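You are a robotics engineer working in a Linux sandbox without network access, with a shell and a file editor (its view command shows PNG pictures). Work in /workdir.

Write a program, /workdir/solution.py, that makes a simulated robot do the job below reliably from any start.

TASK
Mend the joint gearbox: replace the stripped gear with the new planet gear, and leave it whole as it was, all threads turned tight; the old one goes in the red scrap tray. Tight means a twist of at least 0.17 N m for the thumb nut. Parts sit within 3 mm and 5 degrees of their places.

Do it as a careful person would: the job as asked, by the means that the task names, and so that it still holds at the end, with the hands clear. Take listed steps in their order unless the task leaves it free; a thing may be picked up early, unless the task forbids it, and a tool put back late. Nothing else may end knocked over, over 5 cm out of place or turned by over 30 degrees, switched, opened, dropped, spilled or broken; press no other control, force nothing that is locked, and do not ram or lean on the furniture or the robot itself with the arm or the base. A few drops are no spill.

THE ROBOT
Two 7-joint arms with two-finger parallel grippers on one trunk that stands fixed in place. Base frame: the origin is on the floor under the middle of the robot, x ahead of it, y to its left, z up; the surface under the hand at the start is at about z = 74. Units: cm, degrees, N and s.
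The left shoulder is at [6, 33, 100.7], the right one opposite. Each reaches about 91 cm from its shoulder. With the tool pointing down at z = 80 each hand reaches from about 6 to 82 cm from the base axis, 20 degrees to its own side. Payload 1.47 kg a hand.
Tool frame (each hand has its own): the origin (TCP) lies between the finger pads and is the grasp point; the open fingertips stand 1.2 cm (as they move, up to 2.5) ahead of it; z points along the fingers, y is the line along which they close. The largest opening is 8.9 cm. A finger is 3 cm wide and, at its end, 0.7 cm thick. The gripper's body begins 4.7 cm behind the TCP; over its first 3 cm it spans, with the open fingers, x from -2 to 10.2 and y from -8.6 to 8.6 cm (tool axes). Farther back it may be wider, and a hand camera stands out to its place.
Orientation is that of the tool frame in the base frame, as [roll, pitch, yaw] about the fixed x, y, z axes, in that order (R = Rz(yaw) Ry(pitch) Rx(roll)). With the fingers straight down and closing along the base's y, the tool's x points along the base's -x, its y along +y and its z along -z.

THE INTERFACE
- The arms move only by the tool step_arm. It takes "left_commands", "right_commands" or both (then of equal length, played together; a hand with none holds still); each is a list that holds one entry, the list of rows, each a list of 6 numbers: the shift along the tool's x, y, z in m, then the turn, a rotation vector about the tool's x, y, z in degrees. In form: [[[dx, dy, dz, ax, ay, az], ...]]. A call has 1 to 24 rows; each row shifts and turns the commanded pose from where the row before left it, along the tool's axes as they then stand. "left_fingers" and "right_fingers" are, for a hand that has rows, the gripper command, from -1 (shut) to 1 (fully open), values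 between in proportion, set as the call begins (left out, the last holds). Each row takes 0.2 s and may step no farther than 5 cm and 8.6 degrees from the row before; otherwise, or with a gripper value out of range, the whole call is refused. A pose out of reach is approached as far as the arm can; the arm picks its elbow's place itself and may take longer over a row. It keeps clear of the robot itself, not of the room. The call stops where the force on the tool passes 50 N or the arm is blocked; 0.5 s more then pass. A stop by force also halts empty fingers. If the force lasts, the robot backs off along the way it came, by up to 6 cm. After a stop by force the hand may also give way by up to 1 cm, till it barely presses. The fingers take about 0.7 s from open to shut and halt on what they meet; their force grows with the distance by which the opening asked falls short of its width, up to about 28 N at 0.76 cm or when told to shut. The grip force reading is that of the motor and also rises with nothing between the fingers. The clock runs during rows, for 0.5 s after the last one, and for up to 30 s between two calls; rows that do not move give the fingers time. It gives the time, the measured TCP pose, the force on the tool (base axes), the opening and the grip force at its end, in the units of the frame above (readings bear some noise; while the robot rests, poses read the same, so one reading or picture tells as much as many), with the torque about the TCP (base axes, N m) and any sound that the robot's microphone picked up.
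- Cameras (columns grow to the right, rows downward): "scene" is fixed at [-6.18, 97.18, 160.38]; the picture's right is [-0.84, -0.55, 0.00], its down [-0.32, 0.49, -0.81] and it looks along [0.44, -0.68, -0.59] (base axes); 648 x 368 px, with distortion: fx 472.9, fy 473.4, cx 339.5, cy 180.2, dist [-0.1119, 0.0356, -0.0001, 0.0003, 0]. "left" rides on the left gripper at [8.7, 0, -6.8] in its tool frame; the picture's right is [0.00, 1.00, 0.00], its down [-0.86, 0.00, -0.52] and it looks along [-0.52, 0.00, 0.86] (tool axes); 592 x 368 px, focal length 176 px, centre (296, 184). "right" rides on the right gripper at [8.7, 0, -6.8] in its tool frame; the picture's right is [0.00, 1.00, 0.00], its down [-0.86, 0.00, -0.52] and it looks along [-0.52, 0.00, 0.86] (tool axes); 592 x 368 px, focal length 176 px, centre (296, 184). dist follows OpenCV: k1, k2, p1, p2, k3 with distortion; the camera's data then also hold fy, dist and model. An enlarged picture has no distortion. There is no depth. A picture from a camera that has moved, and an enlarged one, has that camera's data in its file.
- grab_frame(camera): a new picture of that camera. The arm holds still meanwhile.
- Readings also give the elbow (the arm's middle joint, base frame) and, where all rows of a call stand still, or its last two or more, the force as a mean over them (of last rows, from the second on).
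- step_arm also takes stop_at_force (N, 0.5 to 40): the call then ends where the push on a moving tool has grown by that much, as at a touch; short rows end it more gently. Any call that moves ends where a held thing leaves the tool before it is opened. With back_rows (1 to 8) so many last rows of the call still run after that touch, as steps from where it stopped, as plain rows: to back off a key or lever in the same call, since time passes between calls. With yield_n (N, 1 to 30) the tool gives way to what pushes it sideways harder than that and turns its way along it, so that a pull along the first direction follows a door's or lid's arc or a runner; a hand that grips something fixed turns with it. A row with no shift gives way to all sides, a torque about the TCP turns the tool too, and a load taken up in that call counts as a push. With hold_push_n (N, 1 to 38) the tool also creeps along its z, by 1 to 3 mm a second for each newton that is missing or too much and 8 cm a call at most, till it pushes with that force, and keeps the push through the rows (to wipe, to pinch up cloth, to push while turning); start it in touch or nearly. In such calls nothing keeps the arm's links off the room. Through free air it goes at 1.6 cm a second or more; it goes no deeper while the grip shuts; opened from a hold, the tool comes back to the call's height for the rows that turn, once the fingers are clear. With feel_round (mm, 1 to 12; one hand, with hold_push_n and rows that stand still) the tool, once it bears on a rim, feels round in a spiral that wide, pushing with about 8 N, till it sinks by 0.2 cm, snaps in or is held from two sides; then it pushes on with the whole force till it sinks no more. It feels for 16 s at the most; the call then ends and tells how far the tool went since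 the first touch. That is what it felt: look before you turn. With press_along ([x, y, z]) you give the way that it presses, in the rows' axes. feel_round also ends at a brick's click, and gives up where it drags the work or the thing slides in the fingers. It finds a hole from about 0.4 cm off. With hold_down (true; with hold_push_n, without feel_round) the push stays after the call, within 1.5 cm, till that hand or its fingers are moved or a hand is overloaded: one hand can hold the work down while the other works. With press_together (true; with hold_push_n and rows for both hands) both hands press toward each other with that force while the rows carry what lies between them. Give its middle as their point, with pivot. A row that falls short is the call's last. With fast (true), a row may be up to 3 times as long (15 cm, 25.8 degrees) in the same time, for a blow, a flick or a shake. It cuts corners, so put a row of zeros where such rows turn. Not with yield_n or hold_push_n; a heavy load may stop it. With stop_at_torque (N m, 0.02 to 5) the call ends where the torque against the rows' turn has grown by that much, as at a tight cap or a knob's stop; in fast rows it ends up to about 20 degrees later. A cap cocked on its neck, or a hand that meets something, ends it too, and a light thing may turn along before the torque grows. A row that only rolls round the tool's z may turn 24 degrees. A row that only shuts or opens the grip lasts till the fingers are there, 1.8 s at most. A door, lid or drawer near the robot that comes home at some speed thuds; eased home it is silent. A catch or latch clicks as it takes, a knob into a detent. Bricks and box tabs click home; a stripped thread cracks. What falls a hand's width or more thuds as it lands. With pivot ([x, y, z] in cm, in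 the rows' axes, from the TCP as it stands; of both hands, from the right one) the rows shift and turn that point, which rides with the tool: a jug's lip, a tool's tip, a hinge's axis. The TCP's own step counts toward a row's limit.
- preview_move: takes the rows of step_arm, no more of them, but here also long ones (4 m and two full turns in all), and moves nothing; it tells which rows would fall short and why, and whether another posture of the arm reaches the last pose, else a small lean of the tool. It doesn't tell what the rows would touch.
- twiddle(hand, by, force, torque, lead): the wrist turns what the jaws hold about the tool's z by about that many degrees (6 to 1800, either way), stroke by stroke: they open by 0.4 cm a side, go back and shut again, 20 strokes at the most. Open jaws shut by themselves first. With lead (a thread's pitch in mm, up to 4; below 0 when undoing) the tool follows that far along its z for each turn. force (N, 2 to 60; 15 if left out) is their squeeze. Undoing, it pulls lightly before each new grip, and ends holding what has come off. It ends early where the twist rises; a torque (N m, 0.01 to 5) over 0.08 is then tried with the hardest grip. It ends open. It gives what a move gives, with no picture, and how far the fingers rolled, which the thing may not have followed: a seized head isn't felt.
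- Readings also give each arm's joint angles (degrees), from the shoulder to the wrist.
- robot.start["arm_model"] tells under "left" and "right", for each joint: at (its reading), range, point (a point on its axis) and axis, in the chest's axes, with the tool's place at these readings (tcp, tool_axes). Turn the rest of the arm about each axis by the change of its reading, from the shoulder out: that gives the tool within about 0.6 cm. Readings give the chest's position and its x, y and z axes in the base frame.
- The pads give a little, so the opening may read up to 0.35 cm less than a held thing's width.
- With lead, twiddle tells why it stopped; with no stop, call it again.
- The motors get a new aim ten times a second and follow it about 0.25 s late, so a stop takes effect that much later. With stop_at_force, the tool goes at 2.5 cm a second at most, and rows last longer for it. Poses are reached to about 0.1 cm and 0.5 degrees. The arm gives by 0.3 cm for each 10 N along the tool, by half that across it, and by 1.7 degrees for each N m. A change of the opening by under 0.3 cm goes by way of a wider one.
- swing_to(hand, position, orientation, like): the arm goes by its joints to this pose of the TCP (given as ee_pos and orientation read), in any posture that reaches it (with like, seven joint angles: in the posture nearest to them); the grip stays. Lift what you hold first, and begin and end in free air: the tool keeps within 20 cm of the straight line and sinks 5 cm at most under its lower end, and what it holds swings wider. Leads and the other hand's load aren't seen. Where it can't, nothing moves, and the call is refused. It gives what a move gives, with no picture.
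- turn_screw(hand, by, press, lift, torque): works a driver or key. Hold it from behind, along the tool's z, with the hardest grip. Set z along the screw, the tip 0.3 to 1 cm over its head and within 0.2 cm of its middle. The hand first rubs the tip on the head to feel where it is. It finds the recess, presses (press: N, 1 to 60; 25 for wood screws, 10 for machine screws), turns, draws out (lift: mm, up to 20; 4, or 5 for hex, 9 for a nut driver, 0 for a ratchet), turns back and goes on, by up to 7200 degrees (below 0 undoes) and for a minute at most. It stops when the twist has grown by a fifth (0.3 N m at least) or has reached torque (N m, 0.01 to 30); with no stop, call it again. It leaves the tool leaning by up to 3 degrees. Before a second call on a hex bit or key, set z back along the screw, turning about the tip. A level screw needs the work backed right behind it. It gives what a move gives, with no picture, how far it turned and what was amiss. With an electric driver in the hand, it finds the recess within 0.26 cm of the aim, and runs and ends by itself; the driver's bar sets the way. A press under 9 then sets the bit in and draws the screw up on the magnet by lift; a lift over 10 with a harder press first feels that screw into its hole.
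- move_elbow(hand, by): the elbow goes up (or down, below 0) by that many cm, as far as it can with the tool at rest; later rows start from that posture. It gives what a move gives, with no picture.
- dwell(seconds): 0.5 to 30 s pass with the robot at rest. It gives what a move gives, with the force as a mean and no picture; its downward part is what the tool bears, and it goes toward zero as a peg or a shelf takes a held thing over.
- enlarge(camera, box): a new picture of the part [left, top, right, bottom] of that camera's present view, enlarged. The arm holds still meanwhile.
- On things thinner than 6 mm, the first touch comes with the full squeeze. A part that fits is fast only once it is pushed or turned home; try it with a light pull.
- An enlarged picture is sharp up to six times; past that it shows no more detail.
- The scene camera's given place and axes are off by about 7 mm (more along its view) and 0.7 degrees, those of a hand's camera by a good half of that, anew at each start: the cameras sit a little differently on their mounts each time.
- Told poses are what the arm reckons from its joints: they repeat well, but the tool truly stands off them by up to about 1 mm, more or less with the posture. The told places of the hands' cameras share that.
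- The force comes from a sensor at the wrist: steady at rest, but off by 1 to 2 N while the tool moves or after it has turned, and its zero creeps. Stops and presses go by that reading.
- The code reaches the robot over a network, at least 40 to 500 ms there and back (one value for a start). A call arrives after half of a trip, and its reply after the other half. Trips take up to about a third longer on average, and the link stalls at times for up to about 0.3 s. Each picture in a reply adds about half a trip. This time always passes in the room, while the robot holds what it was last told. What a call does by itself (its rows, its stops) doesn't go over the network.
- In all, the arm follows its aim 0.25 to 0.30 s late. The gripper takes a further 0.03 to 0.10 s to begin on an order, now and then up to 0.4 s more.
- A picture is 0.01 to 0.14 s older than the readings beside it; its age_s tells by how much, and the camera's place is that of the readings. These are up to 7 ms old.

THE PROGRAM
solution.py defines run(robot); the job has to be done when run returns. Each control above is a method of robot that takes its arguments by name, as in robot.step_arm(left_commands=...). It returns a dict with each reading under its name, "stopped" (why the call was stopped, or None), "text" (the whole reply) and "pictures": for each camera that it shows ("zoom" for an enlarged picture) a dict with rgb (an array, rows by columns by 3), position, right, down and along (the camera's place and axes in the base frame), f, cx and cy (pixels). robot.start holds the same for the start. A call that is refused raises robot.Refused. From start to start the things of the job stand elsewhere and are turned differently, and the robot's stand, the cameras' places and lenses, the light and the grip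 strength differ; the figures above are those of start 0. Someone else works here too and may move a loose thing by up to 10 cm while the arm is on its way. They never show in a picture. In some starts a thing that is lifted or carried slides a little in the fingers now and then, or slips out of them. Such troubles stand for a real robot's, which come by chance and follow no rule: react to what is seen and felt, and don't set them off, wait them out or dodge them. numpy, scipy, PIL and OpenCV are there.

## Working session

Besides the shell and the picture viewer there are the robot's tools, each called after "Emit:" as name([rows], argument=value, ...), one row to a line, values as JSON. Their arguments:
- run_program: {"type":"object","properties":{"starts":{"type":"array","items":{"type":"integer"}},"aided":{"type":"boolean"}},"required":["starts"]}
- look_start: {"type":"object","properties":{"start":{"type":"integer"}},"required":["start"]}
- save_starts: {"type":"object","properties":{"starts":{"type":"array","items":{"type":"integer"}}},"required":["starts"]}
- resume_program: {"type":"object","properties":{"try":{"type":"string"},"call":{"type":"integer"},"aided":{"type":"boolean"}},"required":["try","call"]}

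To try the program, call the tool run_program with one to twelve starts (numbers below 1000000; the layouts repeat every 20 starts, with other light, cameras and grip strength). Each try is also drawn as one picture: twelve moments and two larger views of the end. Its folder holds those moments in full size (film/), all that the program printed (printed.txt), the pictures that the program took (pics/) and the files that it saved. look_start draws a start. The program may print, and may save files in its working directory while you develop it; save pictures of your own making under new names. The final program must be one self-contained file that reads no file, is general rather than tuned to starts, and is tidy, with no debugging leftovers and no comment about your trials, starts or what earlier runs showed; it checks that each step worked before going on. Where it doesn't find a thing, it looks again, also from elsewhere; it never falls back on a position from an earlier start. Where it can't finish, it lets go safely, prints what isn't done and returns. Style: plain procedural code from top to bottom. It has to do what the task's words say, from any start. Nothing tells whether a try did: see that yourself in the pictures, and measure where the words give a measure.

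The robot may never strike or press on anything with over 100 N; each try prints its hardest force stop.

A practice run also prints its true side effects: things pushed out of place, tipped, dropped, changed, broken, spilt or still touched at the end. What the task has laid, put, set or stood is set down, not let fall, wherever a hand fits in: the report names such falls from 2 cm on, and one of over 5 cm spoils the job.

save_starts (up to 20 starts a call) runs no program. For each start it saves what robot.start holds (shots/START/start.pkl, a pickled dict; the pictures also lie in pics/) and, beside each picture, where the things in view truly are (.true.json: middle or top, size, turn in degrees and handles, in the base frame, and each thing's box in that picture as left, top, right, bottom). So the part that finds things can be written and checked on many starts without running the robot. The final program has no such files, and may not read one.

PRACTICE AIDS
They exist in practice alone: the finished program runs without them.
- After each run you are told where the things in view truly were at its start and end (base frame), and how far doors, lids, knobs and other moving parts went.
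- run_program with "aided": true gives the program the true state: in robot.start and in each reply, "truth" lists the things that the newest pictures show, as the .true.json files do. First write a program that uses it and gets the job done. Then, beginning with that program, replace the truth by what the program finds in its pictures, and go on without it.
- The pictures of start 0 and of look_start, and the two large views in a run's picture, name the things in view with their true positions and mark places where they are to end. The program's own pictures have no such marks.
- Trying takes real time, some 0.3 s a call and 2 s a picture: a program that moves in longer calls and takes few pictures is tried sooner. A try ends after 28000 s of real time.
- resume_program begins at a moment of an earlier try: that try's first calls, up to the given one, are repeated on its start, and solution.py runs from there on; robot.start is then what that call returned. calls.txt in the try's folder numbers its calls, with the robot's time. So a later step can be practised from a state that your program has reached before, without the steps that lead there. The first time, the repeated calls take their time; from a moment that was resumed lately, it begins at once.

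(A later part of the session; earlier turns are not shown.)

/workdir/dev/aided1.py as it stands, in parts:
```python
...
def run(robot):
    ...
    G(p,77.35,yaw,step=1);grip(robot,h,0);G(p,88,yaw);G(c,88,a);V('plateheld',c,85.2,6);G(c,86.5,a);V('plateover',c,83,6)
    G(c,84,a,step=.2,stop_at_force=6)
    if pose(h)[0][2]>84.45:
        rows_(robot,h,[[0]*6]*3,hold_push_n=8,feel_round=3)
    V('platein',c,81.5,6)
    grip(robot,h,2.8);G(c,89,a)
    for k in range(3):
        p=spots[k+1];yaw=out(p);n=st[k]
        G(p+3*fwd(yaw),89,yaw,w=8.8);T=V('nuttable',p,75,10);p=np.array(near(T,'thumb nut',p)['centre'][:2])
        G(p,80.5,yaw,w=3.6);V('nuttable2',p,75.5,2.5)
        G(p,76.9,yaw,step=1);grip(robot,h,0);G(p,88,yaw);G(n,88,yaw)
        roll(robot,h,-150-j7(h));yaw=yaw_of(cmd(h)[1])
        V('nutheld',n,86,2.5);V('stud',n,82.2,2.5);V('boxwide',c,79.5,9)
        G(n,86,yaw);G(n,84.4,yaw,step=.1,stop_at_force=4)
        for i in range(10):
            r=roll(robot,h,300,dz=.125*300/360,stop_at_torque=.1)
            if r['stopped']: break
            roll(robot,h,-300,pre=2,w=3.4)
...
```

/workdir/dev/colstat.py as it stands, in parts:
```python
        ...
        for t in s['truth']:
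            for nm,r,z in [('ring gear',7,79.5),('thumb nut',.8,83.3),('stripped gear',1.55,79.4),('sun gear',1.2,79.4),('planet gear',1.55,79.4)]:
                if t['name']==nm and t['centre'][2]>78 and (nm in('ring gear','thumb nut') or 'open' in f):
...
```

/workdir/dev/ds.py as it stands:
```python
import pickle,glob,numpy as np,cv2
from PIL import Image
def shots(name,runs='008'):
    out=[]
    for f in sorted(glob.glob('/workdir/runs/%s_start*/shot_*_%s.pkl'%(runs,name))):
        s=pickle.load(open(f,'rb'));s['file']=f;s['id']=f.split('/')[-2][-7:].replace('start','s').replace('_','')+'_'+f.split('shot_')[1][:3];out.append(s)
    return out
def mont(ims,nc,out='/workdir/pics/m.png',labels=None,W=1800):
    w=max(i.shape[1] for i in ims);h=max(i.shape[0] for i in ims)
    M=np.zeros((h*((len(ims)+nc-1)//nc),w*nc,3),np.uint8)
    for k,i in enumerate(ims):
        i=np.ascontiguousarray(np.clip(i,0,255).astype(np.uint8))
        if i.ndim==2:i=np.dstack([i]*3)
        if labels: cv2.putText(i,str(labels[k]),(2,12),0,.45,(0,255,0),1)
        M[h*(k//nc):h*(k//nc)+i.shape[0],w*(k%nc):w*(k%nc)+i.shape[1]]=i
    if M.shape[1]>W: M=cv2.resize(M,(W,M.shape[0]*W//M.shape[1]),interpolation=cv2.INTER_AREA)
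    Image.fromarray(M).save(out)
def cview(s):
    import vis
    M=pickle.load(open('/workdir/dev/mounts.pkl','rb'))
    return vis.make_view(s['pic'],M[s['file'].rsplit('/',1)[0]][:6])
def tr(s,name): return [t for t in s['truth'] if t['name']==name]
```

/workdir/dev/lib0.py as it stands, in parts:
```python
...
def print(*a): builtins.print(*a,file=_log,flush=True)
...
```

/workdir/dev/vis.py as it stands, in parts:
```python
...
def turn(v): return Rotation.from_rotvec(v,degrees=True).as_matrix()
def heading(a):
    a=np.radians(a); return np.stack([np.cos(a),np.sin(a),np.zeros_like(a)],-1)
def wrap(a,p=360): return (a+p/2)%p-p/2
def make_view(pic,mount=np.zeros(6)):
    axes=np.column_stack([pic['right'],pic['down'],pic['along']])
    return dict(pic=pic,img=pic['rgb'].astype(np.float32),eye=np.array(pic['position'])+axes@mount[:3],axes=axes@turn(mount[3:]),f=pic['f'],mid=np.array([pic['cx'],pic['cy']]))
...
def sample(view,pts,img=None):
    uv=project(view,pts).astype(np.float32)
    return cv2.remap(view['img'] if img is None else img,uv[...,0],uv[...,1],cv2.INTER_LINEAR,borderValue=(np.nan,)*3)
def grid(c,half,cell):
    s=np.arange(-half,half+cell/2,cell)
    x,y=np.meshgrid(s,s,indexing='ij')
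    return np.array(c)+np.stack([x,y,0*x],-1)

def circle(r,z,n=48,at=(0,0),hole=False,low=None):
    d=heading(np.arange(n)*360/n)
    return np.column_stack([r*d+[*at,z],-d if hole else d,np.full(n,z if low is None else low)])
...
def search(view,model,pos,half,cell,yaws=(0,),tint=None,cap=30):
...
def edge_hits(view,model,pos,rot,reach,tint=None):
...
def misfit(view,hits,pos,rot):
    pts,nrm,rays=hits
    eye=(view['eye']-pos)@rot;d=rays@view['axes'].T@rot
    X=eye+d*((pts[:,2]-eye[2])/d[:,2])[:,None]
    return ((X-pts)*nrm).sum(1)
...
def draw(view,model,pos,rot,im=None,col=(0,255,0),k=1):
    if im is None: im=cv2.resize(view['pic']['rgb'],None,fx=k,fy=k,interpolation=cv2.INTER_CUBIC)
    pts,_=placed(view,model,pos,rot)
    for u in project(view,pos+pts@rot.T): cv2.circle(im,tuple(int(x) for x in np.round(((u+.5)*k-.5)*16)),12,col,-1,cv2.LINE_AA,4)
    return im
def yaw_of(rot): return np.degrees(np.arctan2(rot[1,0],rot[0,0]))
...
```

```bash
cd /workdir/dev && cat > t2.py <<'E'
from ds import *;from vis import *
np.set_printoptions(precision=2,suppress=True,linewidth=170)
ims=[]
KNOB=circle(.78,1.9,24)
for n,name,model,drop,tint,half in [('nutheld','thumb nut',NUT,2.9,None,.9),('newheld','planet gear',HUB,3.95,None,1.3),('oldheld','stripped gear',HUB,3.95,None,1.3),('plateheld','keeper plate',PLATE,3.35,RED,.95)]:
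  for s in shots(n)[::(3 if n=='nutheld' else 1 if n!='plateheld' else 2)]:
    v=cview(s);P,R0=s['pose']
    T=[t for t in tr(s,name) if t['centre'][2]>P[2]-4]
    sc,p,a=max((search(v,model,P-[0,0,drop+dz],.4,.05,[yaw_of(R0)+180],tint) for dz in np.arange(-1,1.1,.2)),key=lambda r:r[0])
    p,R,q=fit(v,model,p,turn([0,0,a]),(1,1,1,5,5,5),.1,tint)
    ex=''
    if n=='newheld':
        s2,_,a=search(v,TEETH,p,0,.05,range(24))
        p2,R,q2=fit(v,GEAR,p,turn([0,0,a]),(1,1,1,5,5,5),.1);ex=(R0.T@(p2-P),round(s2,2),q2.round(2),wrap(yaw_of(R)-T[0]['yaw'],24).round(1));ims.append(draw(v,GEAR,p2,R))
    print(n,s['id'],round(sc,2),q.round(2),R0.T@(p-P),np.degrees(R0.T@R[:,2])[:2].round(1),'true',[(round(P[2]-t['foot_top_z'][0],2),t['tilt']) for t in T],*ex)
mont(ims[:6],3)
E
python t2.py | sed 's/np.float64//g'
```

```text
nutheld s21_011 0.56 0.97 [-0.23  0.03  3.34] [-0.3  0.2] true [((3.15), 0)]
nutheld s21_046 0.52 0.98 [-0.24  0.02  3.08] [-0.3  0.3] true [((2.88), 0)]
nutheld s23_011 0.44 0.98 [-0.23  0.02  3.28] [-0.1  0.3] true [((3.1), 0)]
nutheld s23_046 0.53 0.98 [-0.22  0.01  3.17] [-0.2 -0.1] true [((2.99), 1)]
nutheld s24_011 0.52 0.97 [-0.31  0.    3.33] [-0.1  0. ] true [((3.15), 0)]
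nutheld s25_011 0.49 0.98 [-0.26 -0.02  3.32] [0.3 0. ] true [((3.14), 0)]
nutheld s25_046 0.53 0.99 [-0.18 -0.    3.16] [-0.1 -0.2] true [((2.96), 0)]
nutheld s27_011 0.46 0.95 [-0.3   0.05  3.36] [ 0.1 -0. ] true [((3.12), 0)]
nutheld s27_046 0.5 0.95 [-0.27  0.06  3.16] [ 0.3 -0.2] true [((2.89), 0)]
nutheld s28_011 0.55 0.95 [-0.21 -0.07  3.3 ] [0.  0.1] true [((3.05), 0)]
nutheld s28_046 0.53 0.94 [-0.32 -0.01  3.11] [ 0.2 -0.6] true [((2.93), 0)]
nutheld s29_011 0.51 0.97 [-0.29  0.01  3.38] [ 0.1 -0.3] true [((3.17), 0)]
nutheld s29_047 0.49 0.93 [-0.33  0.    3.12] [0.3 1. ] true [((2.9), 1)]
nutheld s30_011 0.49 0.98 [-0.28  0.03  3.31] [-0.2 -0.1] true [((3.15), 0)]
nutheld s30_046 0.49 0.97 [-0.29  0.05  3.15] [-0.1 -0.4] true [((2.9), 0)]
nutheld s34_011 0.48 0.95 [-0.13  0.    3.36] [-0.5  0. ] true [((3.13), 0)]
nutheld s34_047 0.51 0.98 [-0.2   0.05  3.06] [-0.1 -0.3] true [((2.84), 0)]
nutheld s37_011 0.48 0.98 [-0.23 -0.01  3.43] [ 0.1 -0.1] true [((3.25), 0)]
nutheld s37_047 0.43 0.93 [-0.18  0.03  3.23] [ 0.  -0.3] true [((3.05), 0)]
nutheld s39_011 0.51 0.98 [-0.13  0.01  3.27] [-0.2  0.1] true [((3.11), 0)]
newheld s21_034 0.39 0.89 [-0.33  0.02  4.17] [1.9 0.8] true [((3.94), 0)] [-0.35 -0.02  4.2 ] 0.04 0.62 0.4
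newheld s21_035 0.48 0.91 [-0.44  0.06  4.25] [ 4.  -1.4] true [((3.97), 0)] [-0.46  0.1   4.25] 0.02 0.54 -8.6
newheld s23_034 0.37 0.82 [-0.11 -0.02  4.04] [ 1.9 -0.3] true [((3.87), 0)] [-0.06 -0.    4.01] 0.06 0.68 1.2
newheld s23_035 0.41 0.94 [-0.19 -0.01  4.05] [2.8 0.4] true [((3.88), 0)] [-0.24 -0.01  4.08] 0.04 0.66 11.1
newheld s24_034 0.46 0.81 [-0.31 -0.01  4.16] [3.2 0.1] true [((3.89), 0)] [-0.24  0.    4.07] 0.04 0.58 0.1
newheld s24_035 0.54 0.8 [-0.27  0.03  4.12] [2.5 0.2] true [((3.98), 0)] [-0.1   0.03  3.97] 0.06 0.56 -0.2
newheld s25_034 0.39 0.86 [-0.16 -0.01  4.03] [1.3 1.1] true [((3.96), 0)] [-0.07 -0.05  3.97] 0.03 0.65 -2.2
newheld s25_035 0.48 0.88 [-0.21 -0.01  4.05] [ 0.5 -0. ] true [((3.98), 1)] [ 0.04 -0.01  3.88] 0.09 0.65 -0.3
newheld s27_034 0.35 0.95 [-0.41  0.04  4.13] [ 1.9 -1.8] true [((3.88), 0)] [-0.37  0.11  4.1 ] 0.03 0.5 2.2
newheld s27_035 0.47 0.71 [-0.34  0.02  4.13] [ 0.8 -0.6] true [((3.96), 0)] [-0.35  0.04  4.12] 0.04 0.58 5.5
newheld s28_034 0.39 0.8 [-0.18 -0.02  4.04] [ 1.1 -0.3] true [((3.99), 0)] [-0.1  -0.03  4.  ] 0.05 0.62 1.5
newheld s28_035 0.5 0.83 [-0.3  -0.07  4.09] [0.9 0. ] true [((4.03), 1)] [-0.02 -0.06  3.88] 0.08 0.64 0.0
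newheld s29_034 0.34 0.84 [-0.26 -0.03  4.31] [ 2.1 -0. ] true [((4.15), 0)] [-0.17 -0.03  4.23] 0.06 0.6 0.3
newheld s29_035 0.45 0.84 [-0.24  0.04  4.28] [ 1.  -0.1] true [((4.19), 0)] [-0.02  0.06  4.11] 0.03 0.62 1.5
newheld s30_034 0.34 0.92 [-0.27 -0.06  4.12] [1.9 1. ] true [((4.02), 0)] [-0.24 -0.1   4.09] 0.05 0.72 -3.5
newheld s30_035 0.43 0.84 [-0.38  0.03  4.13] [ 1.1 -0.4] true [((4.0), 1)] [-0.42  0.04  4.2 ] 0.04 0.59 5.7
newheld s34_034 0.4 0.86 [-0.17 -0.    4.28] [-0.2  0.7] true [((4.18), 0)] [-0.02  0.01  4.15] 0.07 0.69 0.1
newheld s34_035 0.48 0.89 [-0.33 -0.03  4.28] [1.5 1.3] true [((4.14), 1)] [-0.15 -0.06  4.15] 0.04 0.63 -1.4
newheld s37_034 0.39 0.89 [-0.13  0.06  4.25] [ 2.1 -0.3] true [((4.12), 1)] [-0.06  0.07  4.18] 0.08 0.62 0.9
newheld s37_035 0.47 0.81 [-0.28 -0.06  4.25] [ 0.5 -0.1] true [((4.11), 1)] [-0.19 -0.04  4.23] 0.07 0.57 -0.1
oldheld s21_025 0.45 0.86 [-0.35  0.01  4.18] [ 2.  -0.3] true [((3.93), 0)]
oldheld s23_025 0.4 0.84 [-0.25  0.    4.09] [2.1 0.5] true [((3.91), 0)]
oldheld s24_025 0.52 0.83 [-0.3   0.01  4.2 ] [2.3 0.2] true [((4.0), 0)]
oldheld s25_025 0.47 0.82 [-0.22 -0.    4.2 ] [ 1.6 -0. ] true [((4.05), 0)]
oldheld s27_025 0.35 0.84 [-0.09  0.03  4.06] [ 1.6 -0.4] true [((4.01), 0)]
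oldheld s28_025 0.48 0.84 [-0.42 -0.04  4.21] [2.6 0.1] true [((4.07), 0)]
oldheld s29_025 0.44 0.88 [-0.31  0.02  4.2 ] [2.  0.4] true [((4.0), 0)]
oldheld s30_025 0.36 0.86 [-0.22  0.02  4.13] [ 2.  -0.1] true [((3.97), 0)]
oldheld s34_025 0.41 0.83 [-0.24 -0.04  4.19] [2.4 0.8] true [((4.01), 0)]
oldheld s37_025 0.48 0.78 [-0.12 -0.03  4.01] [ 1.8 -0.2] true [((3.93), 0)]
plateheld s21_021 0.43 0.77 [-0.05  0.02  3.22] [0.4 0.2] true [((3.28), 0)]
plateheld s21_041 0.43 0.77 [0.07 0.02 3.32] [0.2 0.2] true [((3.36), 0)]
plateheld s23_022 0.17 0.75 [ 0.01 -0.04  3.35] [ 0.3 -0. ] true [((3.41), 0)]
plateheld s24_021 0.48 0.74 [0.02 0.   3.26] [0.4 0.1] true [((3.26), 0)]
plateheld s25_021 0.45 0.75 [ 0.06 -0.05  3.24] [0.4 0.3] true [((3.29), 0)]
plateheld s25_041 0.41 0.74 [ 0.09 -0.02  3.3 ] [0.1 0.2] true [((3.32), 0)]
plateheld s27_022 0.49 0.83 [0.02 0.01 3.28] [ 0.3 -0.4] true [((3.33), 0)]
plateheld s28_021 0.38 0.71 [ 0.04 -0.07  3.29] [0.2 0.4] true [((3.32), 0)]
plateheld s28_041 0.46 0.67 [-0.   -0.08  3.19] [0.1 0.3] true [((3.27), 0)]
plateheld s29_022 0.46 0.77 [ 0.03 -0.04  3.22] [ 0.3 -0.4] true [((3.24), 0)]
plateheld s30_021 0.44 0.77 [ 0.05 -0.01  3.22] [-0.3  0.3] true [((3.22), 0)]
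plateheld s30_041 0.37 0.79 [ 0.02 -0.02  3.29] [0.2 0.4] true [((3.31), 0)]
plateheld s34_022 0.11 0.31 [ 0.42 -0.2   4.41] [-0.3 -4.2] true [((3.94), 0)]
plateheld s37_021 0.43 0.79 [ 0.06 -0.01  3.3 ] [0.3 0.1] true [((3.32), 0)]
plateheld s37_042 0.42 0.77 [ 0.02 -0.03  3.21] [0.4 0.3] true [((3.26), 0)]
```

```bash
cd /workdir/dev && cat > t.py <<'E'
from ds import *;from vis import *
ims=[]
G={}
for s in shots('survey'):
    tab=np.nanmedian(sample(make_view(s['pic']),grid([42,-8,74],18,.3)).reshape(-1,3),0);G[s['id'][:3]]=tab.mean()/tab
def classes(img):
    h,s,v=cv2.split(hsv(cv2.GaussianBlur(img,(0,0),1.2)))
    out=np.dstack([v*100]*3)
    out[(h>20)&(h<80)&(s>.075)&(s<.24)&(v>.25)]=255,255,255
    out[(h>20)&(h<50)&(s>.28)&(s<.56)&(v>.1)]=0,200,0
    out[(h>22)&(h<70)&((s>.56)|(s>.25)&(v>.85))&(v>.06)]=255,255,0
    out[((h>345)|(h<14))&(s>.5)&(v>.12)]=255,0,0
    out[(h>200)&(h<235)&(s>.35)&(v>.15)]=0,0,255
    return out
for n,ks in [('survey',[0,6,10]),('boxnew',[0,5,9]),('newgear3',[1,6,9]),('boxopen',[2,7,8]),('tray2',[0,4,9]),('cal',[6,45,75])]:
    S=shots(n)
    for k in ks:
        s=S[k];ims.append(classes(s['pic']['rgb'].astype(np.float32)*G[s['id'][:3]].astype(np.float32)))
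mont(ims,3,W=1500)
print([t for t in shots('survey')[5]['truth']][-3:])
import json
for i in (8,9,3): print([t for t in json.load(open(glob.glob('/workdir/shots/%d/pics/*scene*.true.json'%i)[0])) if 'leaf' in str(t)])
E
python t.py; ls ../shots/8/pics
```

```text
[{'name': 'stripped gear', 'centre': [50.1, -10.9, 79.6], 'size': [4.7, 5.0, 2.6], 'yaw': 112.0, 'tilt': 0, 'foot_top_z': [78.3, 80.9]}, {'name': 'red scrap tray', 'top': [31.4, -4.9, 74.4], 'size': [11.2, 9.2], 'yaw': -44.0}, {'name': 'scrap tray', 'centre': [31.4, -4.9, 75.5], 'size': [12.0, 10.0, 3.0], 'yaw': -44.0, 'tilt': 0, 'foot_top_z': [74.0, 77.0]}]
[]
[]
[]
000_left.json
000_left.png
000_left.true.json
000_right.json
000_right.png
000_right.true.json
000_scene.json
000_scene.png
000_scene.true.json
```

View /workdir/pics/m.png

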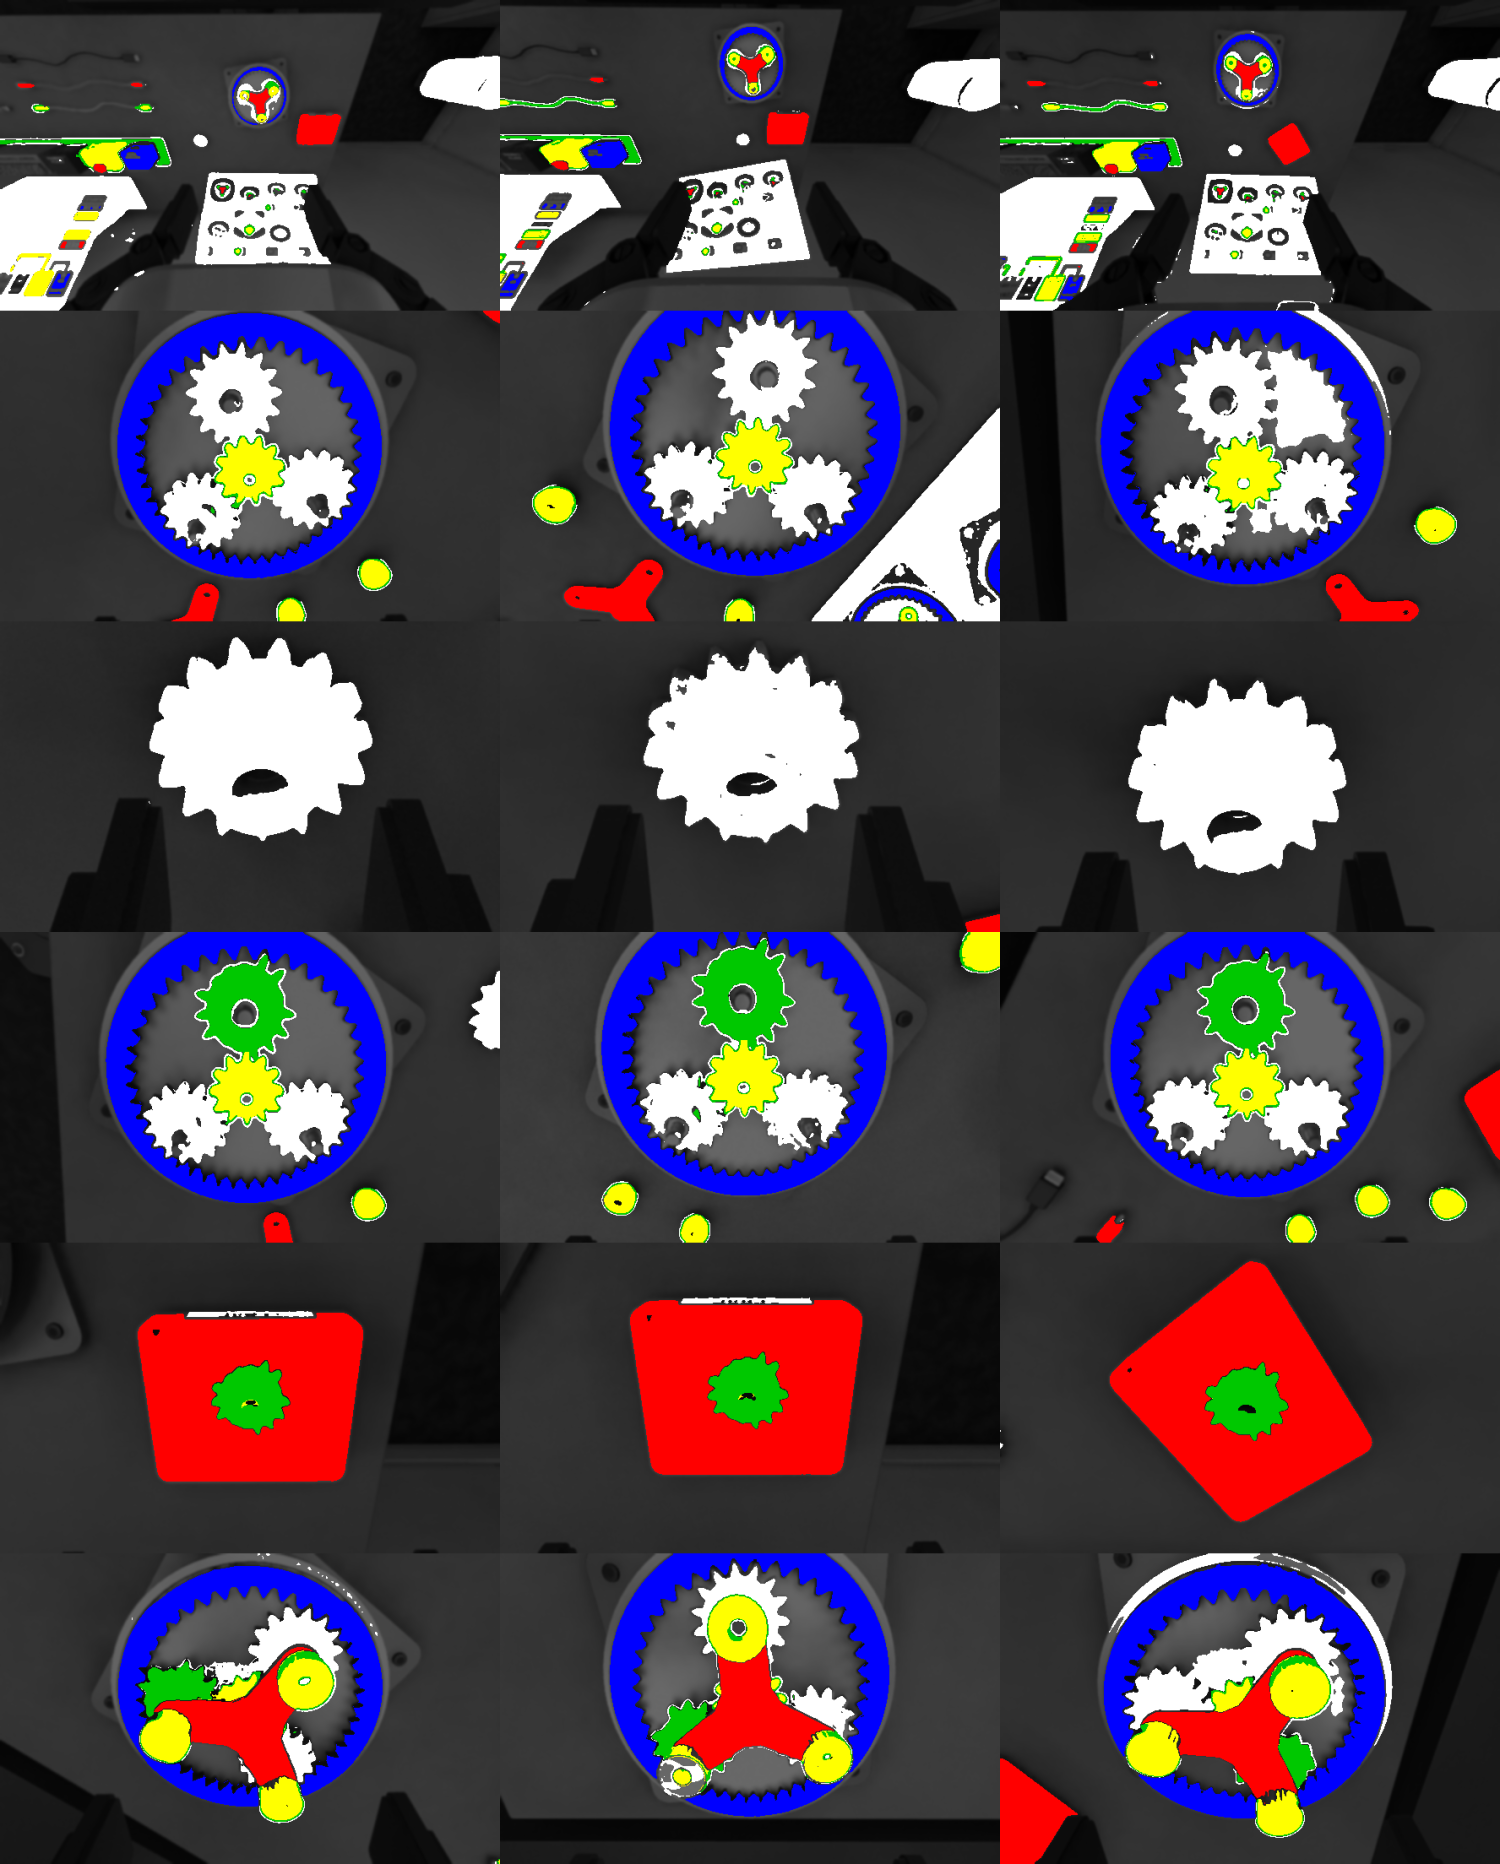

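```bash
cd /workdir/dev && cat > t.py <<'E'
from ds import *;from vis import *
import json
for i in (8,): 
    J=json.load(open('/workdir/shots/%d/pics/000_scene.true.json'%i))
    for t in (J if isinstance(J,list) else J[[k for k in J if isinstance(J[k],list)][0]]): print({k:v for k,v in t.items() if k!='box'}) if 'gear' not in t['name'] and 'plug' not in t['name'] and 'nut' not in t['name'] else 0
for i in range(0,20,4):
    s=pickle.load(open('/workdir/shots/%d/start.pkl'%i,'rb'));print(s['left_ee_pos'],s['right_ee_pos'],s['left_joint angles'][6],s['right_joint angles'][6])
ims=[]
for s in shots('survey')+shots('survey','007'):
    v=make_view(s['pic']);tab=np.nanmedian(sample(v,grid([42,-8,74],18,.3)).reshape(-1,3),0)
    v['img']=cv2.GaussianBlur(v['img']*(tab.mean()/tab).astype(np.float32),(0,0),.8)
    top=np.nan_to_num(sample(v,grid([45,-5,74],45,.5)))
    h,sa,val=cv2.split(hsv(top));rel=val*255/tab.mean()
    rough=ndimage.morphological_gradient(rel,3)
    bare=(sa<.12)&(rel>.62)&(rel<1.3)&(rough<.12)
    dark=ndimage.binary_opening((rel<.5),iterations=2)
    out=top.copy();out[~bare]*=.3;out[dark]=0,0,255
    ims.append(cv2.resize(out[20:160][::-1,::-1],None,fx=1.6,fy=1.6))
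mont(ims,6)
E
python t.py | cut -c1-200
```

```text
{'name': 'joint motor', 'centre': [51.6, -14.5, 78.2], 'size': [16.8, 16.8, 8.4], 'yaw': -98.0, 'tilt': 0, 'foot_top_z': [74.0, 82.4]}
{'name': 'keeper plate', 'centre': [52.6, -14.7, 81.9], 'size': [9.2, 8.2, 1.9], 'yaw': -98.0, 'tilt': 0, 'foot_top_z': [80.9, 82.8]}
{'name': 'red scrap tray', 'top': [31.4, -4.9, 74.4], 'size': [11.2, 9.2], 'yaw': -44.0}
{'name': 'scrap tray', 'centre': [31.4, -4.9, 75.5], 'size': [12.0, 10.0, 3.0], 'yaw': -44.0, 'tilt': 0, 'foot_top_z': [74.0, 77.0]}
[39.43, 36.0, 107.13] [46.3, -0.49, 110.62] 148.0 -139.6
[38.84, 5.14, 108.47] [38.48, -25.61, 109.84] -140.1 -139.3
[46.04, 4.85, 98.85] [35.28, -29.9, 111.51] -144.5 -137.7
[35.29, 16.96, 111.13] [35.86, -15.74, 110.22] -139.1 -137.5
[36.07, 15.31, 110.15] [44.37, -13.24, 104.43] -140.8 -148.4
```

View /workdir/pics/m.png

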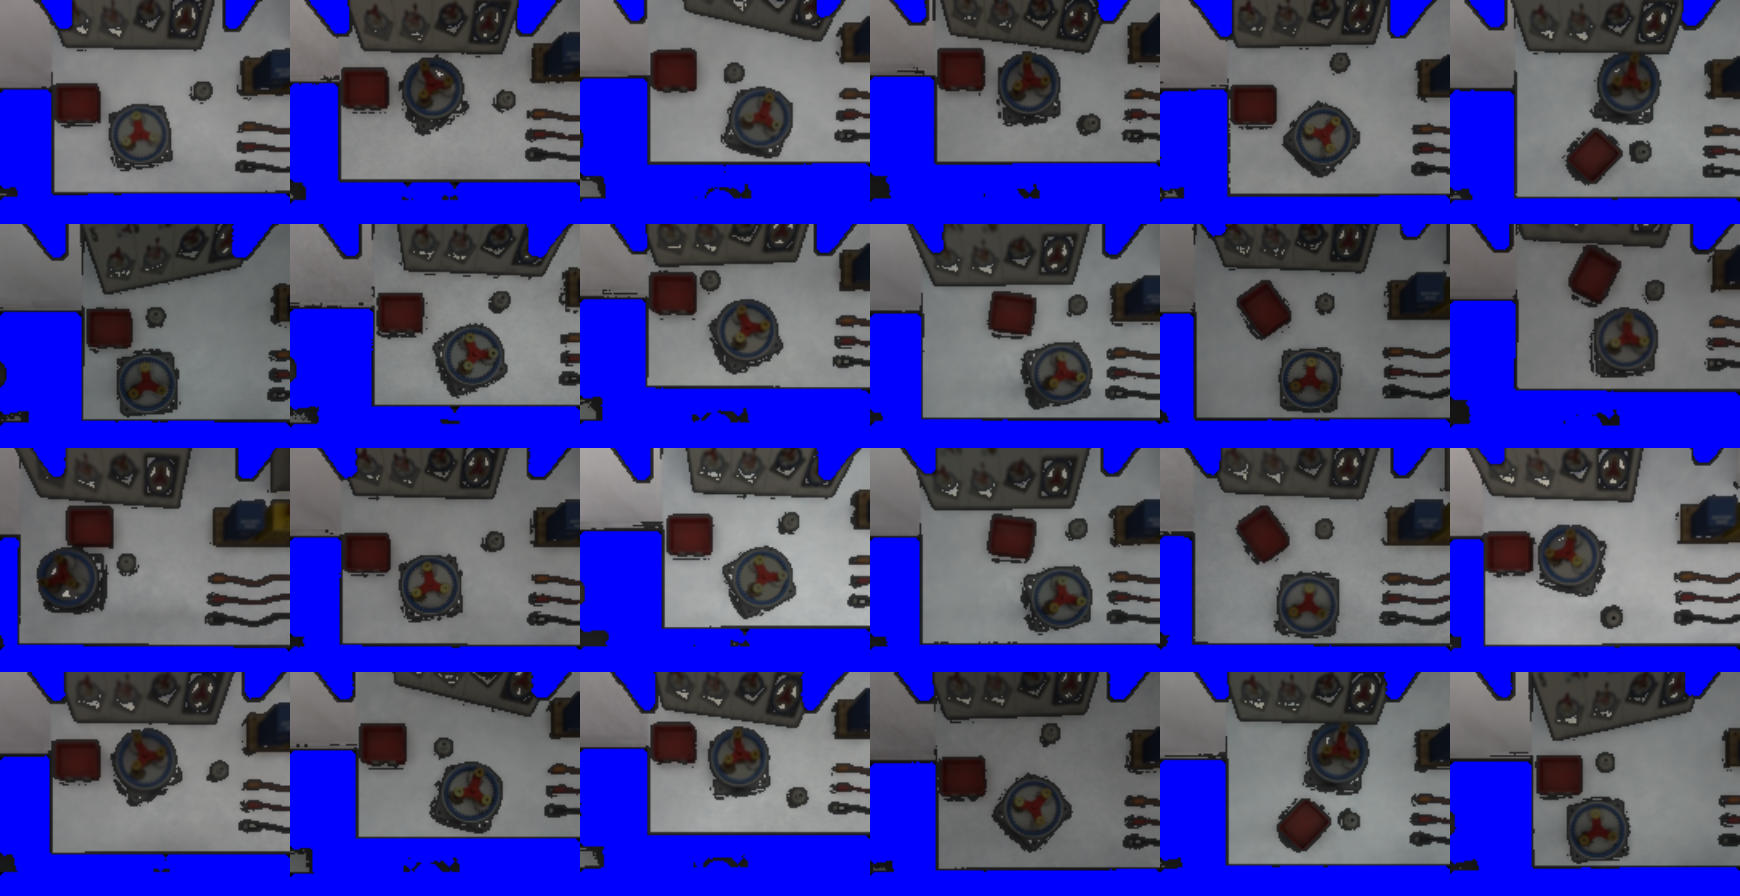

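View /workdir/runs/008_start28/film.png

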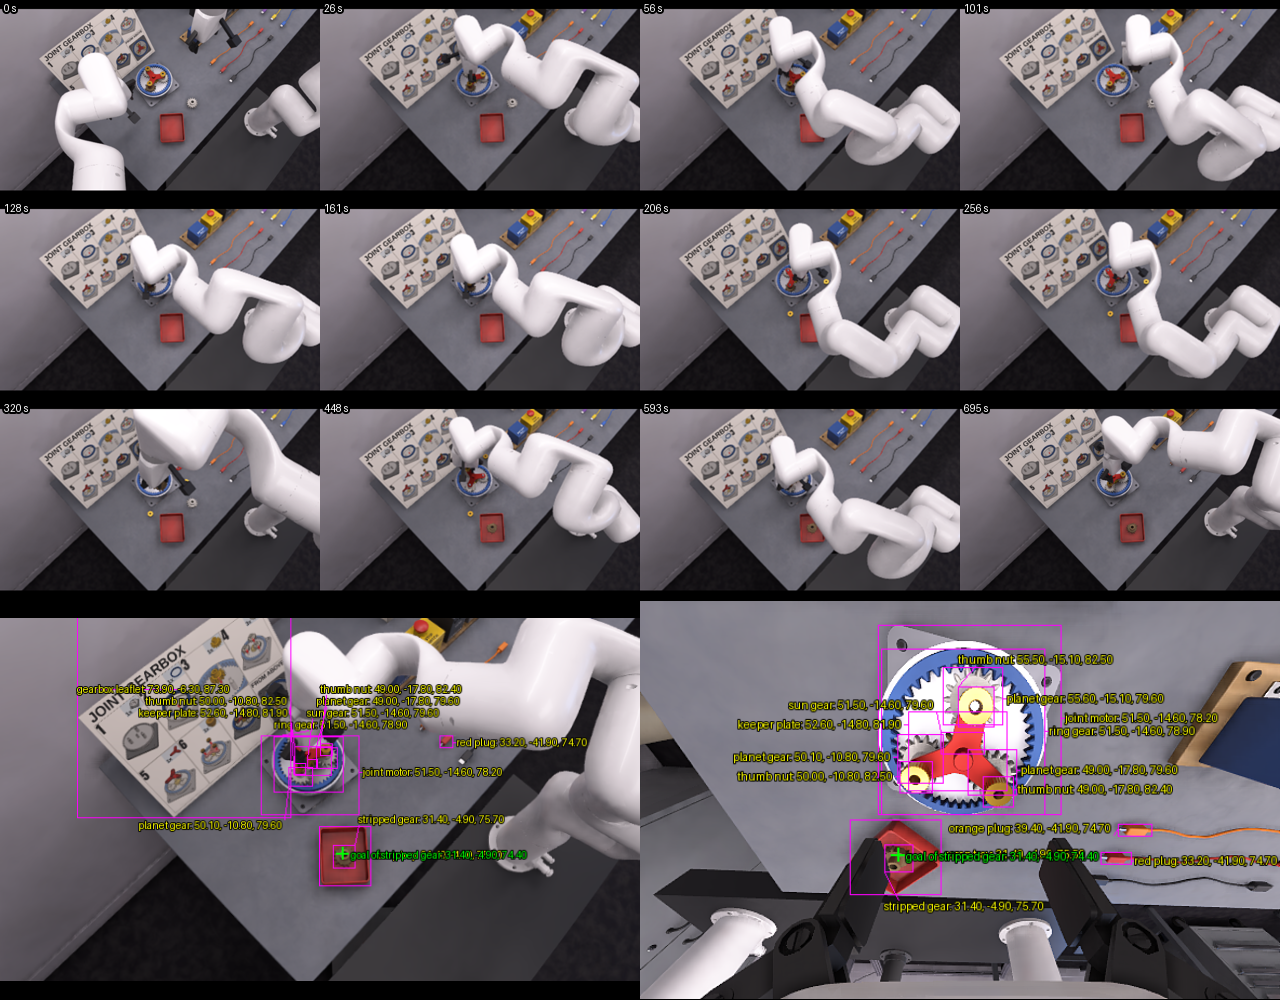

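```bash
cd /workdir/dev && cat > t.py <<'E'
from ds import *;from vis import *
np.set_printoptions(precision=3,suppress=True,linewidth=170)
for n,z in [('nuttable2',74),('nuton',81.5),('nuttable',74)]:
  A=[]
  for s in shots(n):
    v=cview(s);sc,p,_=search(v,NUT,np.r_[s['x'][:2],z],.6,.06);p,R,q=fit(v,NUT,p,I3,XY,.1)
    h=edge_hits(v,NUT,p,R,.08);e=misfit(v,h,p,R);b=np.linalg.norm(h[0][:,:2],axis=1)<.6
    near=(h[1]@(v['eye']-p))>0
    A.append([np.mean(e[b&near]),np.mean(e[b&~near]),np.mean(e[~b&near]),np.mean(e[~b&~near]),sc,q])
  print(n,np.mean(A,0),np.std(A,0),np.min(A,0)[-2:])
# ring tooth phase
M=pickle.load(open('mounts.pkl','rb'))
ims=[]
for s in shots('boxgap')+shots('boxnew'):
    v=cview(s);t=tr(s,'ring gear')[0]
    c,_,q=fit(v,RING,np.r_[t['centre'][:2],81.5],I3,XY,.3,BLUE)
    a=np.arange(0,360,.5);P=c-[0,0,2.06]+np.array([6.25,6.35,6.45])[:,None,None]*heading(a)
    b=np.nan_to_num(sample(v,P)@np.array(BLUE)).mean(0)
    z=(b*np.exp(1j*np.radians(42*a))).mean()
    P=c-[0,0,2.2]+np.array([1.7,1.8,1.9])[:,None,None]*heading(a)
    b=-np.nan_to_num(sample(v,P)@np.array(BLUE)).mean(0);z2=(b*np.exp(1j*np.radians(12*a))).mean()
    x=M[s['file'].rsplit('/',1)[0]]
    print(s['id'],abs(z).round(1),'gap-stud',wrap(np.degrees(np.angle(-z))/42-x[10],360/42).round(2),'sun gap',wrap(np.degrees(np.angle(-z2))/12-x[10],30).round(1),t['yaw']-x[10].round(1))
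S=shots('lost');mont([s['pic']['rgb'] for s in S],3)
E
python t.py
```

```text
nuttable2 [ 0.028  0.037 -0.004 -0.006  0.528  0.686] [0.011 0.006 0.016 0.011 0.103 0.054] [0.339 0.598]
nuton [0.042 0.033 0.011 0.002 0.392 0.701] [0.008 0.007 0.009 0.005 0.042 0.077] [0.275 0.529]
nuttable [ 0.039  0.051 -0.013 -0.013  0.583  0.964] [0.01  0.008 0.006 0.007 0.058 0.05 ] [0.491 0.851]
s21_026 20.8 gap-stud 0.12 sun gap 14.9 0.40000000000000036
s23_026 21.0 gap-stud 0.06 sun gap 15.0 -0.3000000000000007
s24_026 21.6 gap-stud 0.11 sun gap 14.9 0.0
s25_026 23.5 gap-stud 0.08 sun gap 14.8 0.1999999999999993
s27_026 19.5 gap-stud 0.1 sun gap 15.0 0.10000000000000142
s28_026 17.8 gap-stud 0.11 sun gap -14.9 -0.2999999999999998
s29_026 21.1 gap-stud 0.1 sun gap 14.8 0.5
s30_026 21.6 gap-stud 0.06 sun gap 14.9 -0.1999999999999993
s34_026 16.8 gap-stud 0.03 sun gap 14.9 -0.5
s37_026 22.0 gap-stud 0.02 sun gap 14.8 -0.10000000000000009
s21_038 20.7 gap-stud 0.1 sun gap 14.9 0.40000000000000036
s23_038 21.8 gap-stud 0.04 sun gap 15.0 -0.3000000000000007
s24_038 21.3 gap-stud 0.15 sun gap 14.9 0.0
s25_038 25.1 gap-stud 0.04 sun gap 14.9 0.1999999999999993
s27_038 20.2 gap-stud 0.09 sun gap -14.9 0.10000000000000142
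s28_038 20.8 gap-stud 0.06 sun gap 15.0 -0.2999999999999998
s29_039 22.1 gap-stud -0.03 sun gap 11.3 -0.5
s30_038 23.0 gap-stud -0.0 sun gap 14.8 -0.1999999999999993
s34_039 19.1 gap-stud 0.47 sun gap 8.7 0.5
s37_039 22.1 gap-stud -1.05 sun gap -13.7 -1.1
```

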